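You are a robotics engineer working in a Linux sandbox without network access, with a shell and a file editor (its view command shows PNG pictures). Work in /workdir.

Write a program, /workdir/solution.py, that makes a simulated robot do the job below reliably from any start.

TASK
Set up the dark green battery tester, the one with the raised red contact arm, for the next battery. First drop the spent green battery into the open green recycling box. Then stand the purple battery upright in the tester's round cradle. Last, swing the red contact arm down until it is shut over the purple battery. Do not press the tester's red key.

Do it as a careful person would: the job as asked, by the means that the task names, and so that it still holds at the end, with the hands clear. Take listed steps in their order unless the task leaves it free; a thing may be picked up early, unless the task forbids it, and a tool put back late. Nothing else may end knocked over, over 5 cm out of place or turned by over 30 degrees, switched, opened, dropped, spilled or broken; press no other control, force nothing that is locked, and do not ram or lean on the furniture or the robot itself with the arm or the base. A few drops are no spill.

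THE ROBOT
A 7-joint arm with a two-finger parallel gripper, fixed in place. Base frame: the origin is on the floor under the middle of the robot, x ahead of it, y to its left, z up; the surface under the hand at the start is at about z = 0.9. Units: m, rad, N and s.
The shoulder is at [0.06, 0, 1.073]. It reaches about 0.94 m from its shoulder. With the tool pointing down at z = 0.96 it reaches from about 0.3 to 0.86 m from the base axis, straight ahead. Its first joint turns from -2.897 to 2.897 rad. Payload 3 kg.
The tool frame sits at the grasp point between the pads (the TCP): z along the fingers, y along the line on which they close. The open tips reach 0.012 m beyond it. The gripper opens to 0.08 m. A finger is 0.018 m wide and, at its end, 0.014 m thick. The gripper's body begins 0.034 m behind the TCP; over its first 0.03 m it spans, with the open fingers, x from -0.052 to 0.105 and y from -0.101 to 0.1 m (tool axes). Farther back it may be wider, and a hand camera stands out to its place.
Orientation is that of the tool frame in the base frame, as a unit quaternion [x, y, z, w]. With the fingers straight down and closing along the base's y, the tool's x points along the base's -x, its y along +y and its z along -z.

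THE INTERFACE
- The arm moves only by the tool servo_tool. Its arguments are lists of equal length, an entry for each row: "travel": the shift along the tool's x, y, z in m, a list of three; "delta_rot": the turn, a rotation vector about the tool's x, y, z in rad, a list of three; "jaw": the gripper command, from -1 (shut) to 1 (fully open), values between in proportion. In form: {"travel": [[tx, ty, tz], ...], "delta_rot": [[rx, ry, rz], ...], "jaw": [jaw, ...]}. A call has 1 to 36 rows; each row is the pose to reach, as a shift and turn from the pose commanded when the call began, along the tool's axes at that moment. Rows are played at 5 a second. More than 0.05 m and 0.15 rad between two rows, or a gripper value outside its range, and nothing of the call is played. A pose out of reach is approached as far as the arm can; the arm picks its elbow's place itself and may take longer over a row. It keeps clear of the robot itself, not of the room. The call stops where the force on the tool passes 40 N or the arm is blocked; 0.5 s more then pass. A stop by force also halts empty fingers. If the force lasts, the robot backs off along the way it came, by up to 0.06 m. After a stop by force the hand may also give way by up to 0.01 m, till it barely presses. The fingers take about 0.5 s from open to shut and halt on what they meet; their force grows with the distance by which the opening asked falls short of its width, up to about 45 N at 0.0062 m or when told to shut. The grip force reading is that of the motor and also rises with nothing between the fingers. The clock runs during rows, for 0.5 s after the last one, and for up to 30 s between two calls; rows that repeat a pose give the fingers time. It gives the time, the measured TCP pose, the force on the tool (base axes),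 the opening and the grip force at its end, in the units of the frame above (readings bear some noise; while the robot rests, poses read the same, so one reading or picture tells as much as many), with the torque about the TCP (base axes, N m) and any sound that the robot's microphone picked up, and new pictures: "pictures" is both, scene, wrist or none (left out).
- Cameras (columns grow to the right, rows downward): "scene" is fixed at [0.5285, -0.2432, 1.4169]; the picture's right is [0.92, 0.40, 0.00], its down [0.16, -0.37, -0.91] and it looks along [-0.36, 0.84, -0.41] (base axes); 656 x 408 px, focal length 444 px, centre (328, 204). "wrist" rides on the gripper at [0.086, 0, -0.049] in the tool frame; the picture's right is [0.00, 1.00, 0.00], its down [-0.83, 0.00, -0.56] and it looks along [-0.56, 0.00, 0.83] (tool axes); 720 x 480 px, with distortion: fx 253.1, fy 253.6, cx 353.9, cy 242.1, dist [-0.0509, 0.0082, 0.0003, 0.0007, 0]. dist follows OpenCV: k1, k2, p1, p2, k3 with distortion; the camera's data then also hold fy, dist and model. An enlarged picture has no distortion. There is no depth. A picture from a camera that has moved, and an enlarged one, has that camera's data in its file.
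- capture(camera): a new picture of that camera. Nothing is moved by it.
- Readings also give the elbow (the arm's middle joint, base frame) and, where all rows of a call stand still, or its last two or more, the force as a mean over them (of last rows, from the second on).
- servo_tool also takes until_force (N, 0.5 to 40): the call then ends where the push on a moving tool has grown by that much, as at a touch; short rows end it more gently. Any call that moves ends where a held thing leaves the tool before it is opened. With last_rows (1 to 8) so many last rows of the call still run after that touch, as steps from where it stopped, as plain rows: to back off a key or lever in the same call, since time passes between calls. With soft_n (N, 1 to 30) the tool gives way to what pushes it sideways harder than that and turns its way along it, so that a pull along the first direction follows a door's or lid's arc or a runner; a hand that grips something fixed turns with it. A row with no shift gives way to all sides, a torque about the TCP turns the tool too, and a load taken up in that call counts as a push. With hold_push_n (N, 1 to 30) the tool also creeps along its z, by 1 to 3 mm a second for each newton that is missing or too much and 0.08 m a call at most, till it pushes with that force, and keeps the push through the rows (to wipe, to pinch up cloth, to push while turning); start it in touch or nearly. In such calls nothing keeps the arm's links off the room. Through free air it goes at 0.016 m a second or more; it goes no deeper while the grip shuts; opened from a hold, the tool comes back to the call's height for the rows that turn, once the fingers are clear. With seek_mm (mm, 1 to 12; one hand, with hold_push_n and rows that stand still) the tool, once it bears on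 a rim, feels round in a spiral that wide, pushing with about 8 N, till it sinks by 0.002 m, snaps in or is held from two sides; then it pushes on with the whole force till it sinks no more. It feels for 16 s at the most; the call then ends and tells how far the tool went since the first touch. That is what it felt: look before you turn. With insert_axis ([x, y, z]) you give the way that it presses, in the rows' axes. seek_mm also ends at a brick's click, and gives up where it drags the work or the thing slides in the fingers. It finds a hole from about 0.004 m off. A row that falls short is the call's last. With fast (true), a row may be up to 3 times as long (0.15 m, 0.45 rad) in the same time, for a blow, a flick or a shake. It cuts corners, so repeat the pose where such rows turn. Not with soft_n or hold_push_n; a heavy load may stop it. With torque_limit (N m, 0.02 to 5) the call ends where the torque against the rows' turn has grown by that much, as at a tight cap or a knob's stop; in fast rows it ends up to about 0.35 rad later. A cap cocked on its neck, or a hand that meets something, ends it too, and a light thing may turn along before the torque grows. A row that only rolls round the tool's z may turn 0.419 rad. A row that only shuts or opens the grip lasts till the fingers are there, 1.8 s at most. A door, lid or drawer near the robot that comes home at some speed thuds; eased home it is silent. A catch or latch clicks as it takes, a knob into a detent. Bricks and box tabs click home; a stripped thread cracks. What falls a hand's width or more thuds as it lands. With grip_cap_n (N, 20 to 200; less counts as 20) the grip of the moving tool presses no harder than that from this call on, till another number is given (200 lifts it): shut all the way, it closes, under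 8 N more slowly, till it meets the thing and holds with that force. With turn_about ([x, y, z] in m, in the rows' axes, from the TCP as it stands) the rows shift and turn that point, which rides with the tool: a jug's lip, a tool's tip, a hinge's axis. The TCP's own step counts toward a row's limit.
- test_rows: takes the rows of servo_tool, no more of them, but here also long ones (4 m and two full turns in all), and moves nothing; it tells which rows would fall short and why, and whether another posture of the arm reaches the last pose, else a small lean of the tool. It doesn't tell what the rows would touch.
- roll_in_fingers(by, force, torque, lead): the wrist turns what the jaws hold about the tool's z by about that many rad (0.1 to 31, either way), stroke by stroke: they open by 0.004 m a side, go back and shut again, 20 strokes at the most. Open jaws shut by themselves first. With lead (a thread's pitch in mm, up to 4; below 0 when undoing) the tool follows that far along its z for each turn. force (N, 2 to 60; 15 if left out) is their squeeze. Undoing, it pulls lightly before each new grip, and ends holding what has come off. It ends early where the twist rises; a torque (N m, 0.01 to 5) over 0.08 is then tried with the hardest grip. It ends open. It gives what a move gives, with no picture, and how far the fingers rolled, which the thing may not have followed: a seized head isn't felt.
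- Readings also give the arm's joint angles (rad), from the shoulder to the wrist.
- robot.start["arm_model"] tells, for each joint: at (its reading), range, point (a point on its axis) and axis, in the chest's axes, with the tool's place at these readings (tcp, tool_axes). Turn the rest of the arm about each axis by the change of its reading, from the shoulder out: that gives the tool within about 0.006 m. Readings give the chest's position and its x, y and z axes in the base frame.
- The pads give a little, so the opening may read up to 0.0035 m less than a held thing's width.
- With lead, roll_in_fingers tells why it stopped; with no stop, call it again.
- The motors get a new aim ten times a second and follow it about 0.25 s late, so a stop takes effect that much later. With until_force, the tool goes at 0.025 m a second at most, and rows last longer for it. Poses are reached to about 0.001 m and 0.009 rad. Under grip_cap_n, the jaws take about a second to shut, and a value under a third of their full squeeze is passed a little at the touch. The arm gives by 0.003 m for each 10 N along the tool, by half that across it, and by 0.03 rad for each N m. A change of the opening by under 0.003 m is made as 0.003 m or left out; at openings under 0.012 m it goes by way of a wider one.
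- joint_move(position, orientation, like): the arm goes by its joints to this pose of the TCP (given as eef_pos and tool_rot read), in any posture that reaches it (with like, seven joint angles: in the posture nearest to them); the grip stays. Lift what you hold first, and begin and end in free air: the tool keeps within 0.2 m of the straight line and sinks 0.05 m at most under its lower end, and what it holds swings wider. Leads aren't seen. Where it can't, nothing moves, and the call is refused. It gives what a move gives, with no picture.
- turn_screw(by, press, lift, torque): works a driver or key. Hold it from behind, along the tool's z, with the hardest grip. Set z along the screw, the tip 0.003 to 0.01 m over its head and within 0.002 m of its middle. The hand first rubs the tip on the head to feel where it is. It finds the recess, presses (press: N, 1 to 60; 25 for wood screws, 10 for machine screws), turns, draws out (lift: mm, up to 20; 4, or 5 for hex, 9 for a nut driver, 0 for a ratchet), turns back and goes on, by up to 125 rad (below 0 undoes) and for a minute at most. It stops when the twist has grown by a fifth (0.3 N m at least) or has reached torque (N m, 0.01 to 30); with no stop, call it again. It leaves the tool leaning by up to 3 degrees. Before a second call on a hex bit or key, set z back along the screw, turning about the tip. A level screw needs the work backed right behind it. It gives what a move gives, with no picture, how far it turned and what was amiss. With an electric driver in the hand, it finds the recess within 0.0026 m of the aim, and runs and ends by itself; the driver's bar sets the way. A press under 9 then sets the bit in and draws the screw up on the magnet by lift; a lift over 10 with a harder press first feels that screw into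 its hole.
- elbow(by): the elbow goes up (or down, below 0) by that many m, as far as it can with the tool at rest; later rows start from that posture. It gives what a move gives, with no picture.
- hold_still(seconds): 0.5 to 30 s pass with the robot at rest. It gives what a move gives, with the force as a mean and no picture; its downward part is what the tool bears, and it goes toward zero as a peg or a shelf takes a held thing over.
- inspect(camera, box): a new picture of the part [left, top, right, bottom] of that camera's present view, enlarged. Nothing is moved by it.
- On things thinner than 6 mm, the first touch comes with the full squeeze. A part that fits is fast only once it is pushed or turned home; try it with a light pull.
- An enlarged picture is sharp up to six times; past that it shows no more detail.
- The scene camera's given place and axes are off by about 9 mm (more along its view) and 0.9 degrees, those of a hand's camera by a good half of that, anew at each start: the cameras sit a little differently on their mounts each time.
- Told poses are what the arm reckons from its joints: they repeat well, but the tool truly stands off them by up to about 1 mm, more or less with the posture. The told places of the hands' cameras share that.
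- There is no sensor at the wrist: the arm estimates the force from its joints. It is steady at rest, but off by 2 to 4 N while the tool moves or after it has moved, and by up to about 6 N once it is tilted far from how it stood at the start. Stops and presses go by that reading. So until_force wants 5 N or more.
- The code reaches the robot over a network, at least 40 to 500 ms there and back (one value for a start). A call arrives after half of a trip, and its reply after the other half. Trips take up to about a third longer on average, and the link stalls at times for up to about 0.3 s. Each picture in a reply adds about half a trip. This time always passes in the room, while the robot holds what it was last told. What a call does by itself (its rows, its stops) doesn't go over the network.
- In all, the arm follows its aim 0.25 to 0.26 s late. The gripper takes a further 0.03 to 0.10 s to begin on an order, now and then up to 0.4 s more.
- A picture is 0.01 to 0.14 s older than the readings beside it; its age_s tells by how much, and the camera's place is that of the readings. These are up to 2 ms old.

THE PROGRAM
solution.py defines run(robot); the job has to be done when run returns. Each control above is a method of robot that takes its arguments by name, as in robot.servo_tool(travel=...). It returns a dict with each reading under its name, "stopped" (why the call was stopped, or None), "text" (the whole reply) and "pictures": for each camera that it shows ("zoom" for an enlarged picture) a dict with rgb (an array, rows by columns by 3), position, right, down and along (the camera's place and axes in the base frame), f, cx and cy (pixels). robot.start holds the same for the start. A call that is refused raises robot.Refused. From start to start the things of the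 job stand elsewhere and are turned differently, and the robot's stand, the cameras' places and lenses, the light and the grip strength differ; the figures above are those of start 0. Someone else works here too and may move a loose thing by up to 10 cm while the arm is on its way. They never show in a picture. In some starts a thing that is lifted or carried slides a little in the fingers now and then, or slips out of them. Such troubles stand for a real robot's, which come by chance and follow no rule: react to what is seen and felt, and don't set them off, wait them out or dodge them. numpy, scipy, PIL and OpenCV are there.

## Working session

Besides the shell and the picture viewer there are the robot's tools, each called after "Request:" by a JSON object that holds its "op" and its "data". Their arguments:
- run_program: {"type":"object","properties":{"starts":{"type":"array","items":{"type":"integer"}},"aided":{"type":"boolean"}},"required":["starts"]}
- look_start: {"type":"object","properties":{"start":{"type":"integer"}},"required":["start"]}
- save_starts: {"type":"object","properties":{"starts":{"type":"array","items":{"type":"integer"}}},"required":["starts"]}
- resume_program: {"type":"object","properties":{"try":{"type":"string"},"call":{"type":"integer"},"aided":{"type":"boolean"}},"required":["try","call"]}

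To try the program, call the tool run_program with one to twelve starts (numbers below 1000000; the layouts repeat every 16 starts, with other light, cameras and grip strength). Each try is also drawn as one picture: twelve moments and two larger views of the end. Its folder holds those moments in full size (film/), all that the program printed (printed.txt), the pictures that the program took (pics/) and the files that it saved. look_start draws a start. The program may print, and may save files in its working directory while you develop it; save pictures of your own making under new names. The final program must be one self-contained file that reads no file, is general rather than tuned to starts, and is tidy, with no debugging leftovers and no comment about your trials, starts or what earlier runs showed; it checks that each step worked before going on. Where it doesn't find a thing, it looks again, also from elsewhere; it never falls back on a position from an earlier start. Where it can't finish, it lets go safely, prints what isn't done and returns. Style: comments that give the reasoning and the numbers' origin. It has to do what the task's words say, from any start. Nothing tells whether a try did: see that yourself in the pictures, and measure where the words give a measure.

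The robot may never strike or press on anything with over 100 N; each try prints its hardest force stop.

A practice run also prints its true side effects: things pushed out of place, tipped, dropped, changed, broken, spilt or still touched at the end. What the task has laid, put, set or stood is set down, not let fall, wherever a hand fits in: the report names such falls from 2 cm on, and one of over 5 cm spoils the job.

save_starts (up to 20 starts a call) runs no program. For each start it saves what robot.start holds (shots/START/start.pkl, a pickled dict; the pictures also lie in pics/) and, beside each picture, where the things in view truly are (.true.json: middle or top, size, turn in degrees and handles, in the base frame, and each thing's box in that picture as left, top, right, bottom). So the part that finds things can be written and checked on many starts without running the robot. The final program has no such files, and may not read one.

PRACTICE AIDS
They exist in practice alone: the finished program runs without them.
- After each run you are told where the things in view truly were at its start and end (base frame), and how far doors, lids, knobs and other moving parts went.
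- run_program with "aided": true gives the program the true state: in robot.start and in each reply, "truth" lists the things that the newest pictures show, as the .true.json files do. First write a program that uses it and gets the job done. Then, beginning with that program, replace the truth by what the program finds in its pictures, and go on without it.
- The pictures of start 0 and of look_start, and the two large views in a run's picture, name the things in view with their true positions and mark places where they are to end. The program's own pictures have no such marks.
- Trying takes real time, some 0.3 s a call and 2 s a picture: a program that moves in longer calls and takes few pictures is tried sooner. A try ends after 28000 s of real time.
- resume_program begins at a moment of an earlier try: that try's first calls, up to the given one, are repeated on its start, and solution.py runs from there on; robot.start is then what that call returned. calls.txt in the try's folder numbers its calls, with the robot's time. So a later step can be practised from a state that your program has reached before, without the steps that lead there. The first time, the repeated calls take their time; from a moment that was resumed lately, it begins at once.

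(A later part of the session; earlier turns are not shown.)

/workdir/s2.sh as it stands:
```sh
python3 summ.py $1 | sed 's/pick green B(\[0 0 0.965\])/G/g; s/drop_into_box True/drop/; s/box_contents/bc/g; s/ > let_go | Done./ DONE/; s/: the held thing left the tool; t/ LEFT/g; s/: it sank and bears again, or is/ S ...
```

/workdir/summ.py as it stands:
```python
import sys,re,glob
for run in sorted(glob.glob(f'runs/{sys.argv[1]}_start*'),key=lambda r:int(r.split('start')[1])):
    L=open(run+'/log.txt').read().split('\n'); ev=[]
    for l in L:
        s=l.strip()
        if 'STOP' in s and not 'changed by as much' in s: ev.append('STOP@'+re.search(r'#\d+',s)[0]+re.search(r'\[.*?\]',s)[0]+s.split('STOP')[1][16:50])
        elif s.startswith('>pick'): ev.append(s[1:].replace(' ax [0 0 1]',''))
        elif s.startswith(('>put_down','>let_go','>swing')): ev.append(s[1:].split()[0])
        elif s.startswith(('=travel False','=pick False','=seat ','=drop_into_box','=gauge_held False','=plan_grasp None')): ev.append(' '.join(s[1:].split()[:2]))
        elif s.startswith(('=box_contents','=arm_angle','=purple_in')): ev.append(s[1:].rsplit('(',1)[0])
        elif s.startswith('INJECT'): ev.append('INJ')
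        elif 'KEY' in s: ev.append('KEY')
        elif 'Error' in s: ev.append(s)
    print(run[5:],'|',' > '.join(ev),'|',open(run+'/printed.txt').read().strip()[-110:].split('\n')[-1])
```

Request:
{"op": "run_program", "data": {"starts": [4000,4001,4002,4006,4008,4010,4013,4014,4015,4019,4020,4021], "aided": true}}

```text
start 4000: the program ran to its end; ended at 136 s after 107 calls; force stops 0; side effects: none; picture: runs/050_start4000/film.png
truly, at the start (base frame, m): battery middle [0.267, 0.536, 0.965], turned -135.0 degrees; battery recycling box middle [0.361, 0.636, 0.965], turned -47.0 degrees; battery middle [0.307, 0.218, 0.93], turned 119.0 degrees; battery cradle top [0.267, 0.536, 0.935], turned -45.0 degrees; battery tester contact arm middle [0.307, 0.576, 1.052], turned to 105.0 degrees (shut 0.0, open 105.0); light bulb middle [0.437, 0.225, 0.956], turned -135.0 degrees; light bulb middle [0.494, 0.168, 0.956], turned -135.0 degrees; bulb test key middle [0.55, 0.274, 0.957], slid to -0.0 (shut 0.0, open 0.003); light bulb middle [0.38, 0.281, 0.956], turned -135.0 degrees; paint tin middle [0.593, 0.069, 0.956], turned -45.0 degrees; paint tin middle [0.508, -0.016, 0.956], turned -45.0 degrees; battery test key middle [0.304, 0.46, 0.942], slid to -0.0 (shut 0.0, open 0.003)
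truly, at the end (base frame, m): battery recycling box middle [0.358, 0.634, 0.965], turned -46.0 degrees; battery middle [0.267, 0.536, 0.965], turned 29.0 degrees; battery cradle top [0.267, 0.536, 0.935], turned -45.0 degrees; battery tester contact arm middle [0.262, 0.531, 1.005], turned to 1.4 degrees (shut 0.0, open 105.0); battery test key middle [0.304, 0.46, 0.942], slid to -0.0 (shut 0.0, open 0.003); light bulb middle [0.38, 0.281, 0.956], turned -135.0 degrees; soap press lever middle [0.042, 0.65, 1.217], turned to -0.0 degrees (shut 0.0, open 55.0); light bulb middle [0.437, 0.225, 0.956], turned -135.0 degrees; soap press ram middle [0.069, 0.677, 1.051], slid to 0.0 (shut 0.0, open 0.037); soap bar middle [-0.013, 0.477, 0.913], turned -45.0 degrees; soap press punch middle [0.069, 0.677, 1.001], slid to -0.0 (shut 0.0, open 0.01); light bulb middle [0.494, 0.168, 0.956], turned -135.0 degrees; bulb test key middle [0.55, 0.274, 0.957], slid to -0.0 (shut 0.0, open 0.003)
truly, parts that move: battery tester contact arm turns from 0 (shut) to 105 (open) degrees: 105 at the start, 1.3 to 105 on the way, 1.4 at the end; bulb test key slides from 0 (shut) to 3 (open) mm: -0 at the start, -0 to -0 on the way, -0 at the end; battery test key slides from 0 (shut) to 3 (open) mm: -0 at the start, -0 to -0 on the way, -0 at the end; soap press lever turns from 0 (shut) to 55 (open) degrees: -0 at the start, -0 to -0 on the way, -0 at the end; soap press ram slides from 0 (shut) to 37 (open) mm: 0 at the start, 0 to 0 on the way, 0 at the end; soap press punch slides from 0 (shut) to 10 (open) mm: -0 at the start, -0 to -0 on the way, -0 at the end
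Done.

start 4001: the program ran to its end; ended at 103 s after 77 calls; force stops 0; side effects: none; picture: runs/050_start4001/film.png
truly, at the start (base frame, m): battery middle [0.267, 0.536, 0.965], turned -135.0 degrees; battery recycling box middle [0.486, 0.536, 0.965], turned -45.0 degrees; battery middle [0.228, 0.312, 0.93], turned -177.0 degrees; battery cradle top [0.267, 0.536, 0.935], turned -45.0 degrees; battery tester contact arm middle [0.307, 0.576, 1.052], turned to 105.0 degrees (shut 0.0, open 105.0); soap press lever middle [0.042, 0.65, 1.217], turned to -0.0 degrees (shut 0.0, open 55.0); soap bar middle [0.045, 0.419, 0.913], turned -45.0 degrees; soap press ram middle [0.069, 0.677, 1.051], slid to 0.0 (shut 0.0, open 0.037); soap bar middle [-0.033, 0.497, 0.913], turned -45.0 degrees; soap press punch middle [0.069, 0.677, 1.001], slid to -0.0 (shut 0.0, open 0.01); battery test key middle [0.304, 0.46, 0.942], slid to -0.0 (shut 0.0, open 0.003); light bulb middle [0.38, 0.281, 0.956], turned -135.0 degrees
truly, at the end (base frame, m): battery recycling box middle [0.485, 0.534, 0.965], turned -45.0 degrees; battery middle [0.268, 0.536, 0.965], turned -101.0 degrees; battery cradle top [0.267, 0.536, 0.935], turned -45.0 degrees; battery tester contact arm middle [0.262, 0.531, 1.005], turned to 1.4 degrees (shut 0.0, open 105.0); battery test key middle [0.304, 0.46, 0.942], slid to -0.0 (shut 0.0, open 0.003); light bulb middle [0.38, 0.281, 0.956], turned -135.0 degrees; soap press lever middle [0.042, 0.65, 1.217], turned to -0.0 degrees (shut 0.0, open 55.0); soap bar middle [0.045, 0.419, 0.913], turned -45.0 degrees; light bulb middle [0.437, 0.225, 0.956], turned -135.0 degrees; soap press ram middle [0.069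, 0.677, 1.051], slid to 0.0 (shut 0.0, open 0.037); soap press punch middle [0.069, 0.677, 1.001], slid to -0.0 (shut 0.0, open 0.01); soap bar middle [-0.033, 0.497, 0.913], turned -45.0 degrees; light bulb middle [0.494, 0.168, 0.956], turned -135.0 degrees; bulb test key middle [0.55, 0.274, 0.957], slid to -0.0 (shut 0.0, open 0.003)
truly, parts that move: battery tester contact arm turns from 0 (shut) to 105 (open) degrees: 105 at the start, 1.3 to 105 on the way, 1.4 at the end; soap press lever turns from 0 (shut) to 55 (open) degrees: -0 at the start, -0 to -0 on the way, -0 at the end; soap press ram slides from 0 (shut) to 37 (open) mm: 0 at the start, 0 to 0 on the way, 0 at the end; soap press punch slides from 0 (shut) to 10 (open) mm: -0 at the start, -0 to -0 on the way, -0 at the end; battery test key slides from 0 (shut) to 3 (open) mm: -0 at the start, -0 to -0 on the way, -0 at the end; bulb test key slides from 0 (shut) to 3 (open) mm: -0 at the start, -0 to -0 on the way, -0 at the end
Done.

start 4002: the program ran to its end; ended at 135 s after 85 calls; force stops 0; side effects: none; picture: runs/050_start4002/film.png
truly, at the start (base frame, m): battery middle [0.267, 0.536, 0.965], turned -135.0 degrees; battery recycling box middle [0.46, 0.563, 0.965], turned -45.0 degrees; battery middle [0.264, 0.198, 0.93], turned -60.0 degrees; battery cradle top [0.267, 0.536, 0.935], turned -45.0 degrees; battery tester contact arm middle [0.307, 0.576, 1.052], turned to 105.0 degrees (shut 0.0, open 105.0); light bulb middle [0.38, 0.281, 0.956], turned -135.0 degrees; light bulb middle [0.437, 0.225, 0.956], turned -135.0 degrees; bulb test key middle [0.55, 0.274, 0.957], slid to -0.0 (shut 0.0, open 0.003); light bulb middle [0.494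, 0.168, 0.956], turned -135.0 degrees; battery test key middle [0.304, 0.46, 0.942], slid to -0.0 (shut 0.0, open 0.003)
truly, at the end (base frame, m): battery recycling box middle [0.458, 0.562, 0.965], turned -45.0 degrees; battery middle [0.267, 0.537, 0.965], turned 90.0 degrees; battery cradle top [0.267, 0.536, 0.935], turned -45.0 degrees; battery tester contact arm middle [0.262, 0.531, 1.005], turned to 1.4 degrees (shut 0.0, open 105.0); battery test key middle [0.304, 0.46, 0.942], slid to -0.0 (shut 0.0, open 0.003); light bulb middle [0.38, 0.281, 0.956], turned -135.0 degrees; soap press lever middle [0.042, 0.65, 1.217], turned to -0.0 degrees (shut 0.0, open 55.0); light bulb middle [0.437, 0.225, 0.956], turned -135.0 degrees; soap bar middle [0.018, 0.446, 0.913], turned -45.0 degrees; soap press ram middle [0.069, 0.677, 1.051], slid to 0.0 (shut 0.0, open 0.037); soap press punch middle [0.069, 0.677, 1.001], slid to -0.0 (shut 0.0, open 0.01); light bulb middle [0.494, 0.168, 0.956], turned -135.0 degrees; bulb test key middle [0.55, 0.274, 0.957], slid to -0.0 (shut 0.0, open 0.003); soap bar middle [-0.06, 0.524, 0.913], turned -45.0 degrees
truly, parts that move: battery tester contact arm turns from 0 (shut) to 105 (open) degrees: 105 at the start, 1.4 to 105 on the way, 1.4 at the end; bulb test key slides from 0 (shut) to 3 (open) mm: -0 at the start, -0 to -0 on the way, -0 at the end; battery test key slides from 0 (shut) to 3 (open) mm: -0 at the start, -0 to -0 on the way, -0 at the end; soap press lever turns from 0 (shut) to 55 (open) degrees: -0 at the start, -0 to -0 on the way, -0 at the end; soap press ram slides from 0 (shut) to 37 (open) mm: 0 at the start, 0 to 0 on the way, 0 at the end; soap press punch slides from 0 (shut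) to 10 (open) mm: -0 at the start, -0 to -0 on the way, -0 at the end
Done.

start 4006: the program ran to its end; ended at 106 s after 91 calls; force stops 0; side effects: none; picture: runs/050_start4006/film.png
truly, at the start (base frame, m): battery middle [0.267, 0.536, 0.965], turned -135.0 degrees; battery recycling box middle [0.44, 0.57, 0.965], turned -129.0 degrees; battery middle [0.311, 0.303, 0.93], turned -145.0 degrees; battery cradle top [0.267, 0.536, 0.935], turned -45.0 degrees; battery tester contact arm middle [0.307, 0.576, 1.052], turned to 105.0 degrees (shut 0.0, open 105.0); light bulb middle [0.494, 0.168, 0.956], turned -135.0 degrees; light bulb middle [0.437, 0.225, 0.956], turned -135.0 degrees; light bulb middle [0.38, 0.281, 0.956], turned -135.0 degrees; bulb test key middle [0.55, 0.274, 0.957], slid to -0.0 (shut 0.0, open 0.003); paint tin middle [0.593, 0.069, 0.956], turned -45.0 degrees; paint tin middle [0.508, -0.016, 0.956], turned -45.0 degrees
truly, at the end (base frame, m): battery recycling box middle [0.439, 0.568, 0.965], turned -130.0 degrees; battery middle [0.267, 0.536, 0.965], turned -73.0 degrees; battery cradle top [0.267, 0.536, 0.935], turned -45.0 degrees; battery tester contact arm middle [0.262, 0.531, 1.005], turned to 1.4 degrees (shut 0.0, open 105.0); battery test key middle [0.304, 0.46, 0.942], slid to -0.0 (shut 0.0, open 0.003); light bulb middle [0.38, 0.281, 0.956], turned -135.0 degrees; soap press lever middle [0.042, 0.65, 1.217], turned to -0.0 degrees (shut 0.0, open 55.0); light bulb middle [0.437, 0.225, 0.956], turned -135.0 degrees; soap press ram middle [0.069, 0.677, 1.051], slid to 0.0 (shut 0.0, open 0.037); soap bar middle [-0.012, 0.476, 0.913], turned -45.0 degrees; soap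 press punch middle [0.069, 0.677, 1.001], slid to -0.0 (shut 0.0, open 0.01); light bulb middle [0.494, 0.168, 0.956], turned -135.0 degrees; bulb test key middle [0.55, 0.274, 0.957], slid to -0.0 (shut 0.0, open 0.003)
truly, parts that move: battery tester contact arm turns from 0 (shut) to 105 (open) degrees: 105 at the start, 1.3 to 105 on the way, 1.4 at the end; bulb test key slides from 0 (shut) to 3 (open) mm: -0 at the start, -0 to -0 on the way, -0 at the end; battery test key slides from 0 (shut) to 3 (open) mm: -0 at the start, -0 to -0 on the way, -0 at the end; soap press lever turns from 0 (shut) to 55 (open) degrees: -0 at the start, -0 to -0 on the way, -0 at the end; soap press ram slides from 0 (shut) to 37 (open) mm: 0 at the start, 0 to 0 on the way, 0 at the end; soap press punch slides from 0 (shut) to 10 (open) mm: -0 at the start, -0 to -0 on the way, -0 at the end
Done.

start 4008: the program ran to its end; ended at 118 s after 84 calls; force stops 0; side effects: none; picture: runs/050_start4008/film.png
truly, at the start (base frame, m): battery middle [0.267, 0.536, 0.965], turned -135.0 degrees; battery recycling box middle [0.355, 0.658, 0.965], turned 142.0 degrees; battery middle [0.271, 0.278, 0.93], turned -39.0 degrees; battery cradle top [0.267, 0.536, 0.935], turned -45.0 degrees; battery tester contact arm middle [0.307, 0.576, 1.052], turned to 105.0 degrees (shut 0.0, open 105.0); soap press lever middle [0.042, 0.65, 1.217], turned to -0.0 degrees (shut 0.0, open 55.0); soap press ram middle [0.069, 0.677, 1.051], slid to 0.0 (shut 0.0, open 0.037); soap press punch middle [0.069, 0.677, 1.001], slid to -0.0 (shut 0.0, open 0.01); soap bar middle [-0.062, 0.525, 0.913], turned -45.0 degrees; duster middle [0.207, 0.867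, 1.309], its own corners [[0.125, 0.938, 1.238], [0.271, 0.789, 1.242], [0.284, 0.801, 1.24], [0.139, 0.95, 1.242]], 13% lying open; battery test key middle [0.304, 0.46, 0.942], slid to -0.0 (shut 0.0, open 0.003); soap bar middle [-0.139, 0.603, 0.913], turned -45.0 degrees
truly, at the end (base frame, m): battery recycling box middle [0.352, 0.656, 0.965], turned 142.0 degrees; battery middle [0.267, 0.536, 0.965], turned 51.0 degrees; battery cradle top [0.267, 0.536, 0.935], turned -45.0 degrees; battery tester contact arm middle [0.262, 0.531, 1.005], turned to 1.4 degrees (shut 0.0, open 105.0); battery test key middle [0.304, 0.46, 0.942], slid to -0.0 (shut 0.0, open 0.003); light bulb middle [0.38, 0.281, 0.956], turned -135.0 degrees; soap press lever middle [0.042, 0.65, 1.217], turned to -0.0 degrees (shut 0.0, open 55.0); light bulb middle [0.437, 0.225, 0.956], turned -135.0 degrees; soap press ram middle [0.069, 0.677, 1.051], slid to 0.0 (shut 0.0, open 0.037); soap press punch middle [0.069, 0.677, 1.001], slid to -0.0 (shut 0.0, open 0.01); light bulb middle [0.494, 0.168, 0.956], turned -135.0 degrees; bulb test key middle [0.55, 0.274, 0.957], slid to -0.0 (shut 0.0, open 0.003); soap bar middle [-0.062, 0.525, 0.913], turned -45.0 degrees
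truly, parts that move: battery tester contact arm turns from 0 (shut) to 105 (open) degrees: 105 at the start, 1.3 to 105 on the way, 1.4 at the end; soap press lever turns from 0 (shut) to 55 (open) degrees: -0 at the start, -0 to -0 on the way, -0 at the end; soap press ram slides from 0 (shut) to 37 (open) mm: 0 at the start, 0 to 0 on the way, 0 at the end; soap press punch slides from 0 (shut) to 10 (open) mm: -0 at the start, -0 to -0 on the way, -0 at the end; battery test key slides from 0 (shut) to 3 (open) mm: -0 at the start, -0 to -0 on the way, -0 at the end; bulb test key slides from 0 (shut) to 3 (open) mm: -0 at the start, -0 to -0 on the way, -0 at the end
Done.

start 4010: the program ran to its end; ended at 125 s after 96 calls; force stops 0; side effects: none; picture: runs/050_start4010/film.png
truly, at the start (base frame, m): battery middle [0.16, 0.618, 0.965], turned -90.0 degrees; battery recycling box middle [0.157, 0.77, 0.965], turned -2.0 degrees; battery middle [0.418, 0.326, 0.93], turned 58.0 degrees; battery cradle top [0.16, 0.618, 0.935], turned 0.0 degrees; battery tester contact arm middle [0.16, 0.674, 1.052], turned to 105.0 degrees (shut 0.0, open 105.0); soap press lever middle [-0.08, 0.54, 1.217], turned to -0.0 degrees (shut 0.0, open 55.0); soap press ram middle [-0.08, 0.578, 1.051], slid to 0.0 (shut 0.0, open 0.037); soap bar middle [-0.033, 0.378, 0.913], turned 0.0 degrees; soap press punch middle [-0.08, 0.578, 1.001], slid to -0.0 (shut 0.0, open 0.01); soap bar middle [0.077, 0.378, 0.913], turned 0.0 degrees; engraver start key middle [-0.34, 0.518, 0.977], slid to -0.0 (shut 0.0, open 0.003); door plate middle [-0.37, 0.368, 0.901], turned 0.0 degrees
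truly, at the end (base frame, m): battery recycling box middle [0.157, 0.766, 0.965], turned -2.0 degrees; battery middle [0.161, 0.618, 0.965], turned 58.0 degrees; battery cradle top [0.16, 0.618, 0.935], turned 0.0 degrees; battery tester contact arm middle [0.16, 0.611, 1.005], turned to 1.4 degrees (shut 0.0, open 105.0); battery test key middle [0.24, 0.59, 0.942], slid to -0.0 (shut 0.0, open 0.003); light bulb middle [0.42, 0.518, 0.956], turned -90.0 degrees; soap press lever middle [-0.08, 0.54, 1.217], turned to -0.0 degrees (shut 0.0, open 55.0); soap bar middle [0.077, 0.378, 0.913], turned 0.0 degrees; light bulb middle [0.5, 0.518, 0.956], turned -90.0 degrees; soap press ram middle [-0.08, 0.578, 1.051], slid to 0.0 (shut 0.0, open 0.037); soap press punch middle [-0.08, 0.578, 1.001], slid to -0.0 (shut 0.0, open 0.01); soap bar middle [-0.033, 0.378, 0.913], turned 0.0 degrees; light bulb middle [0.58, 0.518, 0.956], turned -90.0 degrees; bulb test key middle [0.545, 0.633, 0.957], slid to -0.0 (shut 0.0, open 0.003)
truly, parts that move: battery tester contact arm turns from 0 (shut) to 105 (open) degrees: 105 at the start, 1.2 to 105 on the way, 1.4 at the end; soap press lever turns from 0 (shut) to 55 (open) degrees: -0 at the start, -0 to -0 on the way, -0 at the end; soap press ram slides from 0 (shut) to 37 (open) mm: 0 at the start, 0 to 0 on the way, 0 at the end; soap press punch slides from 0 (shut) to 10 (open) mm: -0 at the start, -0 to -0 on the way, -0 at the end; engraver start key slides from 0 (shut) to 3 (open) mm: -0 at the start, -0 to -0 on the way, -0 at the end; battery test key slides from 0 (shut) to 3 (open) mm: -0 at the start, -0 to -0 on the way, -0 at the end; bulb test key slides from 0 (shut) to 3 (open) mm: -0 at the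 start, -0 to -0 on the way, -0 at the end
Done.

start 4013: the program ran to its end; ended at 93 s after 85 calls; force stops 0; side effects: none; picture: runs/050_start4013/film.png
truly, at the start (base frame, m): battery middle [0.267, 0.536, 0.965], turned -135.0 degrees; battery recycling box middle [0.481, 0.528, 0.965], turned 34.0 degrees; battery middle [0.128, 0.308, 0.93], turned 2.0 degrees; battery cradle top [0.267, 0.536, 0.935], turned -45.0 degrees; battery tester contact arm middle [0.307, 0.576, 1.052], turned to 105.0 degrees (shut 0.0, open 105.0); soap cube middle [0.467, 0.475, 1.533], turned -48.0 degrees; soap cube middle [0.535, 0.405, 1.533], turned -47.0 degrees; light bulb middle [0.38, 0.281, 0.956], turned -135.0 degrees; light bulb middle [0.437, 0.225, 0.956], turned -135.0 degrees; battery test key middle [0.304, 0.46, 0.942], slid to -0.0 (shut 0.0, open 0.003); light bulb middle [0.494, 0.168, 0.956], turned -135.0 degrees; soap press lever middle [0.042, 0.65, 1.217], turned to -0.0 degrees (shut 0.0, open 55.0); bulb test key middle [0.55, 0.274, 0.957], slid to -0.0 (shut 0.0, open 0.003)
truly, at the end (base frame, m): battery recycling box middle [0.478, 0.526, 0.965], turned 33.0 degrees; battery middle [0.268, 0.536, 0.965], turned 91.0 degrees; battery cradle top [0.267, 0.536, 0.935], turned -45.0 degrees; battery tester contact arm middle [0.262, 0.531, 1.005], turned to 1.4 degrees (shut 0.0, open 105.0); battery test key middle [0.304, 0.46, 0.942], slid to -0.0 (shut 0.0, open 0.003); light bulb middle [0.38, 0.281, 0.956], turned -135.0 degrees; soap press lever middle [0.042, 0.65, 1.217], turned to -0.0 degrees (shut 0.0, open 55.0); light bulb middle [0.437, 0.225, 0.956], turned -135.0 degrees; soap press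 ram middle [0.069, 0.677, 1.051], slid to 0.0 (shut 0.0, open 0.037); soap bar middle [-0.016, 0.479, 0.913], turned -45.0 degrees; soap press punch middle [0.069, 0.677, 1.001], slid to -0.0 (shut 0.0, open 0.01); soap cube middle [0.467, 0.475, 1.533], turned -48.0 degrees; light bulb middle [0.494, 0.168, 0.956], turned -135.0 degrees; bulb test key middle [0.55, 0.274, 0.957], slid to -0.0 (shut 0.0, open 0.003)
truly, parts that move: battery tester contact arm turns from 0 (shut) to 105 (open) degrees: 105 at the start, 1.3 to 105 on the way, 1.4 at the end; battery test key slides from 0 (shut) to 3 (open) mm: -0 at the start, -0 to -0 on the way, -0 at the end; soap press lever turns from 0 (shut) to 55 (open) degrees: -0 at the start, -0 to -0 on the way, -0 at the end; bulb test key slides from 0 (shut) to 3 (open) mm: -0 at the start, -0 to -0 on the way, -0 at the end; soap press ram slides from 0 (shut) to 37 (open) mm: 0 at the start, 0 to 0 on the way, 0 at the end; soap press punch slides from 0 (shut) to 10 (open) mm: -0 at the start, -0 to -0 on the way, -0 at the end
Done.

start 4014: the program ran to its end; ended at 88 s after 78 calls; force stops 0; side effects: none; picture: runs/050_start4014/film.png
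truly, at the start (base frame, m): battery middle [0.232, 0.571, 0.965], turned -135.0 degrees; battery recycling box middle [0.388, 0.616, 0.965], turned -56.0 degrees; battery middle [0.173, 0.427, 0.93], turned -34.0 degrees; battery cradle top [0.232, 0.571, 0.935], turned -45.0 degrees; battery tester contact arm middle [0.271, 0.611, 1.052], turned to 105.0 degrees (shut 0.0, open 105.0); soap cube middle [0.431, 0.51, 1.533], turned -48.0 degrees; wax pot middle [0.328, 0.629, 1.545], turned -49.0 degrees; light bulb middle [0.345, 0.317, 0.956], turned -135.0 degrees; battery test key middle [0.269, 0.495, 0.942], slid to -0.0 (shut 0.0, open 0.003); light bulb middle [0.402, 0.26, 0.956], turned -135.0 degrees; wax pot middle [0.245, 0.708, 1.545], turned -46.0 degrees; soap press lever middle [0.007, 0.686, 1.217], turned to -0.0 degrees (shut 0.0, open 55.0); bulb test key middle [0.515, 0.31, 0.957], slid to -0.0 (shut 0.0, open 0.003); light bulb middle [0.458, 0.204, 0.956], turned -135.0 degrees
truly, at the end (base frame, m): battery recycling box middle [0.388, 0.616, 0.965], turned -56.0 degrees; battery middle [0.232, 0.571, 0.965], turned -33.0 degrees; battery cradle top [0.232, 0.571, 0.935], turned -45.0 degrees; battery tester contact arm middle [0.227, 0.566, 1.005], turned to 1.4 degrees (shut 0.0, open 105.0); battery test key middle [0.269, 0.495, 0.942], slid to -0.0 (shut 0.0, open 0.003); light bulb middle [0.345, 0.317, 0.956], turned -135.0 degrees; soap press lever middle [0.007, 0.686, 1.217], turned to -0.0 degrees (shut 0.0, open 55.0); light bulb middle [0.402, 0.26, 0.956], turned -135.0 degrees; soap bar middle [-0.022, 0.486, 0.913], turned -45.0 degrees; soap press ram middle [0.034, 0.713, 1.051], slid to 0.0 (shut 0.0, open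 0.037); soap press punch middle [0.034, 0.713, 1.001], slid to -0.0 (shut 0.0, open 0.01); soap cube middle [0.431, 0.51, 1.533], turned -48.0 degrees; wax pot middle [0.328, 0.629, 1.545], turned -49.0 degrees; light bulb middle [0.458, 0.204, 0.956], turned -135.0 degrees; bulb test key middle [0.515, 0.31, 0.957], slid to -0.0 (shut 0.0, open 0.003); soap bar middle [-0.1, 0.564, 0.913], turned -45.0 degrees
truly, parts that move: battery tester contact arm turns from 0 (shut) to 105 (open) degrees: 105 at the start, 1.3 to 105 on the way, 1.4 at the end; battery test key slides from 0 (shut) to 3 (open) mm: -0 at the start, -0 to -0 on the way, -0 at the end; soap press lever turns from 0 (shut) to 55 (open) degrees: -0 at the start, -0 to -0 on the way, -0 at the end; bulb test key slides from 0 (shut) to 3 (open) mm: -0 at the start, -0 to -0 on the way, -0 at the end; soap press ram slides from 0 (shut) to 37 (open) mm: 0 at the start, 0 to 0 on the way, 0 at the end; soap press punch slides from 0 (shut) to 10 (open) mm: -0 at the start, -0 to -0 on the way, -0 at the end
Done.

start 4015: the program ran to its end; ended at 112 s after 92 calls; force stops 0; side effects: none; picture: runs/050_start4015/film.png
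truly, at the start (base frame, m): battery middle [0.267, 0.536, 0.965], turned -135.0 degrees; battery recycling box middle [0.434, 0.588, 0.965], turned -45.0 degrees; battery middle [0.338, 0.198, 0.93], turned -161.0 degrees; battery cradle top [0.267, 0.536, 0.935], turned -45.0 degrees; battery tester contact arm middle [0.307, 0.576, 1.052], turned to 105.0 degrees (shut 0.0, open 105.0); soap press lever middle [0.042, 0.65, 1.217], turned to -0.0 degrees (shut 0.0, open 55.0); soap press ram middle [0.069, 0.677, 1.051], slid to 0.0 (shut 0.0, open 0.037); soap bar middle [-0.008, 0.472, 0.913], turned -45.0 degrees; soap press punch middle [0.069, 0.677, 1.001], slid to -0.0 (shut 0.0, open 0.01); battery test key middle [0.304, 0.46, 0.942], slid to -0.0 (shut 0.0, open 0.003); soap bar middle [-0.086, 0.549, 0.913], turned -45.0 degrees
truly, at the end (base frame, m): battery recycling box middle [0.434, 0.588, 0.965], turned -45.0 degrees; battery middle [0.266, 0.537, 0.965], turned -117.0 degrees; battery cradle top [0.267, 0.536, 0.935], turned -45.0 degrees; battery tester contact arm middle [0.262, 0.531, 1.005], turned to 1.4 degrees (shut 0.0, open 105.0); battery test key middle [0.304, 0.46, 0.942], slid to -0.0 (shut 0.0, open 0.003); light bulb middle [0.38, 0.281, 0.956], turned -135.0 degrees; soap press lever middle [0.042, 0.65, 1.217], turned to -0.0 degrees (shut 0.0, open 55.0); light bulb middle [0.437, 0.225, 0.956], turned -135.0 degrees; soap press ram middle [0.069, 0.677, 1.051], slid to 0.0 (shut 0.0, open 0.037); soap bar middle [-0.008, 0.472, 0.913], turned -45.0 degrees; soap press punch middle [0.069, 0.677, 1.001], slid to -0.0 (shut 0.0, open 0.01); light bulb middle [0.494, 0.168, 0.956], turned -135.0 degrees; bulb test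 key middle [0.55, 0.274, 0.957], slid to -0.0 (shut 0.0, open 0.003)
truly, parts that move: battery tester contact arm turns from 0 (shut) to 105 (open) degrees: 105 at the start, 1.3 to 105 on the way, 1.4 at the end; soap press lever turns from 0 (shut) to 55 (open) degrees: -0 at the start, -0 to -0 on the way, -0 at the end; soap press ram slides from 0 (shut) to 37 (open) mm: 0 at the start, 0 to 0 on the way, 0 at the end; soap press punch slides from 0 (shut) to 10 (open) mm: -0 at the start, -0 to -0 on the way, -0 at the end; battery test key slides from 0 (shut) to 3 (open) mm: -0 at the start, -0 to -0 on the way, -0 at the end; bulb test key slides from 0 (shut) to 3 (open) mm: -0 at the start, -0 to -0 on the way, -0 at the end
Done.

start 4019: the program ran to its end; ended at 96 s after 81 calls; force stops 0; side effects: none; picture: runs/050_start4019/film.png
truly, at the start (base frame, m): battery middle [0.303, 0.571, 0.965], turned -135.0 degrees; battery recycling box middle [0.494, 0.599, 0.965], turned -45.0 degrees; battery middle [0.11, 0.332, 0.93], turned -135.0 degrees; battery cradle top [0.303, 0.571, 0.935], turned -45.0 degrees; battery tester contact arm middle [0.342, 0.611, 1.052], turned to 105.0 degrees (shut 0.0, open 105.0); light bulb middle [0.472, 0.26, 0.956], turned -135.0 degrees; light bulb middle [0.416, 0.317, 0.956], turned -135.0 degrees; light bulb middle [0.529, 0.204, 0.956], turned -135.0 degrees; bulb test key middle [0.585, 0.31, 0.957], slid to -0.0 (shut 0.0, open 0.003); paint tin middle [0.628, 0.105, 0.956], turned -45.0 degrees; paint tin middle [0.543, 0.02, 0.956], turned -45.0 degrees; battery test key middle [0.339, 0.495, 0.942], slid to -0.0 (shut 0.0, open 0.003)
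truly, at the end (base frame, m): battery recycling box middle [0.492, 0.597, 0.965], turned -45.0 degrees; battery middle [0.303, 0.571, 0.965], turned -76.0 degrees; battery cradle top [0.303, 0.571, 0.935], turned -45.0 degrees; battery tester contact arm middle [0.298, 0.566, 1.006], turned to 2.7 degrees (shut 0.0, open 105.0); battery test key middle [0.339, 0.495, 0.942], slid to -0.0 (shut 0.0, open 0.003); light bulb middle [0.416, 0.317, 0.956], turned -135.0 degrees; soap press lever middle [0.078, 0.686, 1.217], turned to -0.0 degrees (shut 0.0, open 55.0); light bulb middle [0.472, 0.26, 0.956], turned -135.0 degrees; soap bar middle [0.052, 0.482, 0.913], turned -45.0 degrees; soap press ram middle [0.105, 0.713, 1.051], slid to 0.0 (shut 0.0, open 0.037); soap press punch middle [0.105, 0.713, 1.001], slid to -0.0 (shut 0.0, open 0.01); light bulb middle [0.529, 0.204, 0.956], turned -135.0 degrees; bulb test key middle [0.585, 0.31, 0.957], slid to -0.0 (shut 0.0, open 0.003); soap bar middle [-0.025, 0.56, 0.913], turned -45.0 degrees
truly, parts that move: battery tester contact arm turns from 0 (shut) to 105 (open) degrees: 105 at the start, 2 to 105 on the way, 2.7 at the end; bulb test key slides from 0 (shut) to 3 (open) mm: -0 at the start, -0 to -0 on the way, -0 at the end; battery test key slides from 0 (shut) to 3 (open) mm: -0 at the start, -0 to -0 on the way, -0 at the end; soap press lever turns from 0 (shut) to 55 (open) degrees: -0 at the start, -0 to -0 on the way, -0 at the end; soap press ram slides from 0 (shut) to 37 (open) mm: 0 at the start, 0 to 0 on the way, 0 at the end; soap press punch slides from 0 (shut) to 10 (open) mm: -0 at the start, -0 to -0 on the way, -0 at the end
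Done.

start 4020: the program ran to its end; ended at 98 s after 84 calls; force stops 0; side effects: none; picture: runs/050_start4020/film.png
truly, at the start (base frame, m): battery middle [0.267, 0.536, 0.965], turned -135.0 degrees; battery recycling box middle [0.492, 0.53, 0.965], turned -45.0 degrees; battery middle [0.303, 0.129, 0.93], turned -66.0 degrees; battery cradle top [0.267, 0.536, 0.935], turned -45.0 degrees; battery tester contact arm middle [0.307, 0.576, 1.052], turned to 105.0 degrees (shut 0.0, open 105.0); soap press lever middle [0.042, 0.65, 1.217], turned to -0.0 degrees (shut 0.0, open 55.0); soap press ram middle [0.069, 0.677, 1.051], slid to 0.0 (shut 0.0, open 0.037); soap bar middle [-0.028, 0.491, 0.913], turned -45.0 degrees; soap press punch middle [0.069, 0.677, 1.001], slid to -0.0 (shut 0.0, open 0.01); soap bar middle [0.05, 0.414, 0.913], turned -45.0 degrees
truly, at the end (base frame, m): battery recycling box middle [0.491, 0.529, 0.965], turned -45.0 degrees; battery middle [0.267, 0.535, 0.965], turned 158.0 degrees; battery cradle top [0.267, 0.536, 0.935], turned -45.0 degrees; battery tester contact arm middle [0.262, 0.531, 1.005], turned to 1.4 degrees (shut 0.0, open 105.0); battery test key middle [0.304, 0.46, 0.942], slid to -0.0 (shut 0.0, open 0.003); light bulb middle [0.38, 0.281, 0.956], turned -135.0 degrees; soap press lever middle [0.042, 0.65, 1.217], turned to -0.0 degrees (shut 0.0, open 55.0); soap bar middle [0.05, 0.414, 0.913], turned -45.0 degrees; light bulb middle [0.437, 0.225, 0.956], turned -135.0 degrees; soap press ram middle [0.069, 0.677, 1.051], slid to 0.0 (shut 0.0, open 0.037); soap press punch middle [0.069, 0.677, 1.001], slid to -0.0 (shut 0.0, open 0.01); soap bar middle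 [-0.028, 0.491, 0.913], turned -45.0 degrees; light bulb middle [0.494, 0.168, 0.956], turned -135.0 degrees; bulb test key middle [0.55, 0.274, 0.957], slid to -0.0 (shut 0.0, open 0.003)
truly, parts that move: battery tester contact arm turns from 0 (shut) to 105 (open) degrees: 105 at the start, 1.3 to 105 on the way, 1.4 at the end; soap press lever turns from 0 (shut) to 55 (open) degrees: -0 at the start, -0 to -0 on the way, -0 at the end; soap press ram slides from 0 (shut) to 37 (open) mm: 0 at the start, 0 to 0 on the way, 0 at the end; soap press punch slides from 0 (shut) to 10 (open) mm: -0 at the start, -0 to -0 on the way, -0 at the end; battery test key slides from 0 (shut) to 3 (open) mm: -0 at the start, -0 to -0 on the way, -0 at the end; bulb test key slides from 0 (shut) to 3 (open) mm: -0 at the start, -0 to -0 on the way, -0 at the end
Done.

start 4021: the program ran to its end; ended at 97 s after 80 calls; force stops 0; side effects: none; picture: runs/050_start4021/film.png
truly, at the start (base frame, m): battery middle [0.618, 0.14, 0.965], turned -180.0 degrees; battery recycling box middle [0.764, 0.029, 0.965], turned 70.0 degrees; battery middle [0.373, -0.18, 0.93], turned 34.0 degrees; battery cradle top [0.618, 0.14, 0.935], turned -90.0 degrees; battery tester contact arm middle [0.674, 0.14, 1.052], turned to 105.0 degrees (shut 0.0, open 105.0); soap press lever middle [0.54, 0.38, 1.217], turned to -0.0 degrees (shut 0.0, open 55.0); light bulb middle [0.518, -0.12, 0.956], turned 180.0 degrees; battery test key middle [0.59, 0.06, 0.942], slid to -0.0 (shut 0.0, open 0.003); light bulb middle [0.518, -0.2, 0.956], turned 180.0 degrees; soap press ram middle [0.578, 0.38, 1.051], slid to 0.0 (shut 0.0, open 0.037)
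truly, at the end (base frame, m): battery recycling box middle [0.762, 0.029, 0.965], turned 70.0 degrees; battery middle [0.618, 0.14, 0.965], turned -26.0 degrees; battery cradle top [0.618, 0.14, 0.935], turned -90.0 degrees; battery tester contact arm middle [0.611, 0.14, 1.005], turned to 1.4 degrees (shut 0.0, open 105.0); battery test key middle [0.59, 0.06, 0.942], slid to -0.0 (shut 0.0, open 0.003); light bulb middle [0.518, -0.12, 0.956], turned 180.0 degrees; soap press lever middle [0.54, 0.38, 1.217], turned to -0.0 degrees (shut 0.0, open 55.0); light bulb middle [0.518, -0.2, 0.956], turned 180.0 degrees; soap press ram middle [0.578, 0.38, 1.051], slid to 0.0 (shut 0.0, open 0.037); soap bar middle [0.378, 0.272, 0.913], turned -90.0 degrees; soap press punch middle [0.578, 0.38, 1.001], slid to -0.0 (shut 0.0, open 0.01); light bulb middle [0.518, -0.28, 0.956], turned 180.0 degrees; bulb test key middle [0.633, -0.245, 0.957], slid to -0.0 (shut 0.0, open 0.003)
truly, parts that move: battery tester contact arm turns from 0 (shut) to 105 (open) degrees: 105 at the start, 1.2 to 105 on the way, 1.4 at the end; soap press lever turns from 0 (shut) to 55 (open) degrees: -0 at the start, -0 to -0 on the way, -0 at the end; battery test key slides from 0 (shut) to 3 (open) mm: -0 at the start, -0 to -0 on the way, -0 at the end; soap press ram slides from 0 (shut) to 37 (open) mm: 0 at the start, 0 to 0 on the way, 0 at the end; soap press punch slides from 0 (shut) to 10 (open) mm: -0 at the start, -0 to -0 on the way, -0 at the end; bulb test key slides from 0 (shut) to 3 (open) mm: -0 at the start, -0 to -0 on the way, -0 at the end
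Done.
```

```bash
cd /workdir && ./s2.sh 050 700
```

```text
050_start4000 | G > drop > bc 0.0005  > P([-0.193 -0.2522 0.93]) > pick False > let_go > P([-0.2754 -0.2613 0.93]) > STOP@#64[-0.1222 -0.0126 0.9698 0.1258 0.399]23: the held thing left the tool;  > P([-0.1496 -0.0355 0.93]) > seat True  DONE
050_start4001 | G > drop > bc 0.0003  > P([-0.1857 -0.1308 0.93]) > seat True  DONE
050_start4002 | G > drop > bc 0.0011  > P([-0.2322 -0.2334 0.93]) > seat True  DONE
050_start4006 | G > drop > bc 0.0005  > P([-0.1321 -0.1954 0.93]) > pick False > let_go > P([-0.1951 -0.225 0.93]) > seat True  DONE
050_start4008 | G > drop > bc 0.0002  > P([-0.1761 -0.1828 0.93]) > STOP@#65[-0.0013 -0.0014 0.9751 -0.0016 0.4001]1 SEEK  > seat True  DONE
050_start4010 | G > STOP@#28[-0.0001 -0.0001 1.02 -0.0028 0.3998]5 LEFT > pick False > let_go > G > drop > bc 0.0002  > P([-0.2848 -0.27 0.93]) > seat True  DONE
050_start4013 | G > drop > bc 0.0007  > P([-0.2584 -0.0647 0.93]) > seat True  DONE
050_start4014 | G > drop > bc 0.0012  > P([-0.1414 -0.062 0.93]) > seat True  DONE
050_start4015 | G > drop > bc 0.0011  > P([-0.1855 -0.288 0.93]) > seat False > let_go > put_down > P([-0.1686 -0.0789 0.93]) > seat True  DONE
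050_start4019 | G > drop > bc 0.0004  > travel False > P([-0.3072 -0.0331 0.93]) > seat True  DONE
050_start4020 | G > drop > bc 0.0002  > P([-0.2579 -0.3112 0.93]) > seat True  DONE
050_start4021 | G > drop > bc 0.0003  > P([-0.2445 -0.319 0.93]) > seat True  DONE
```

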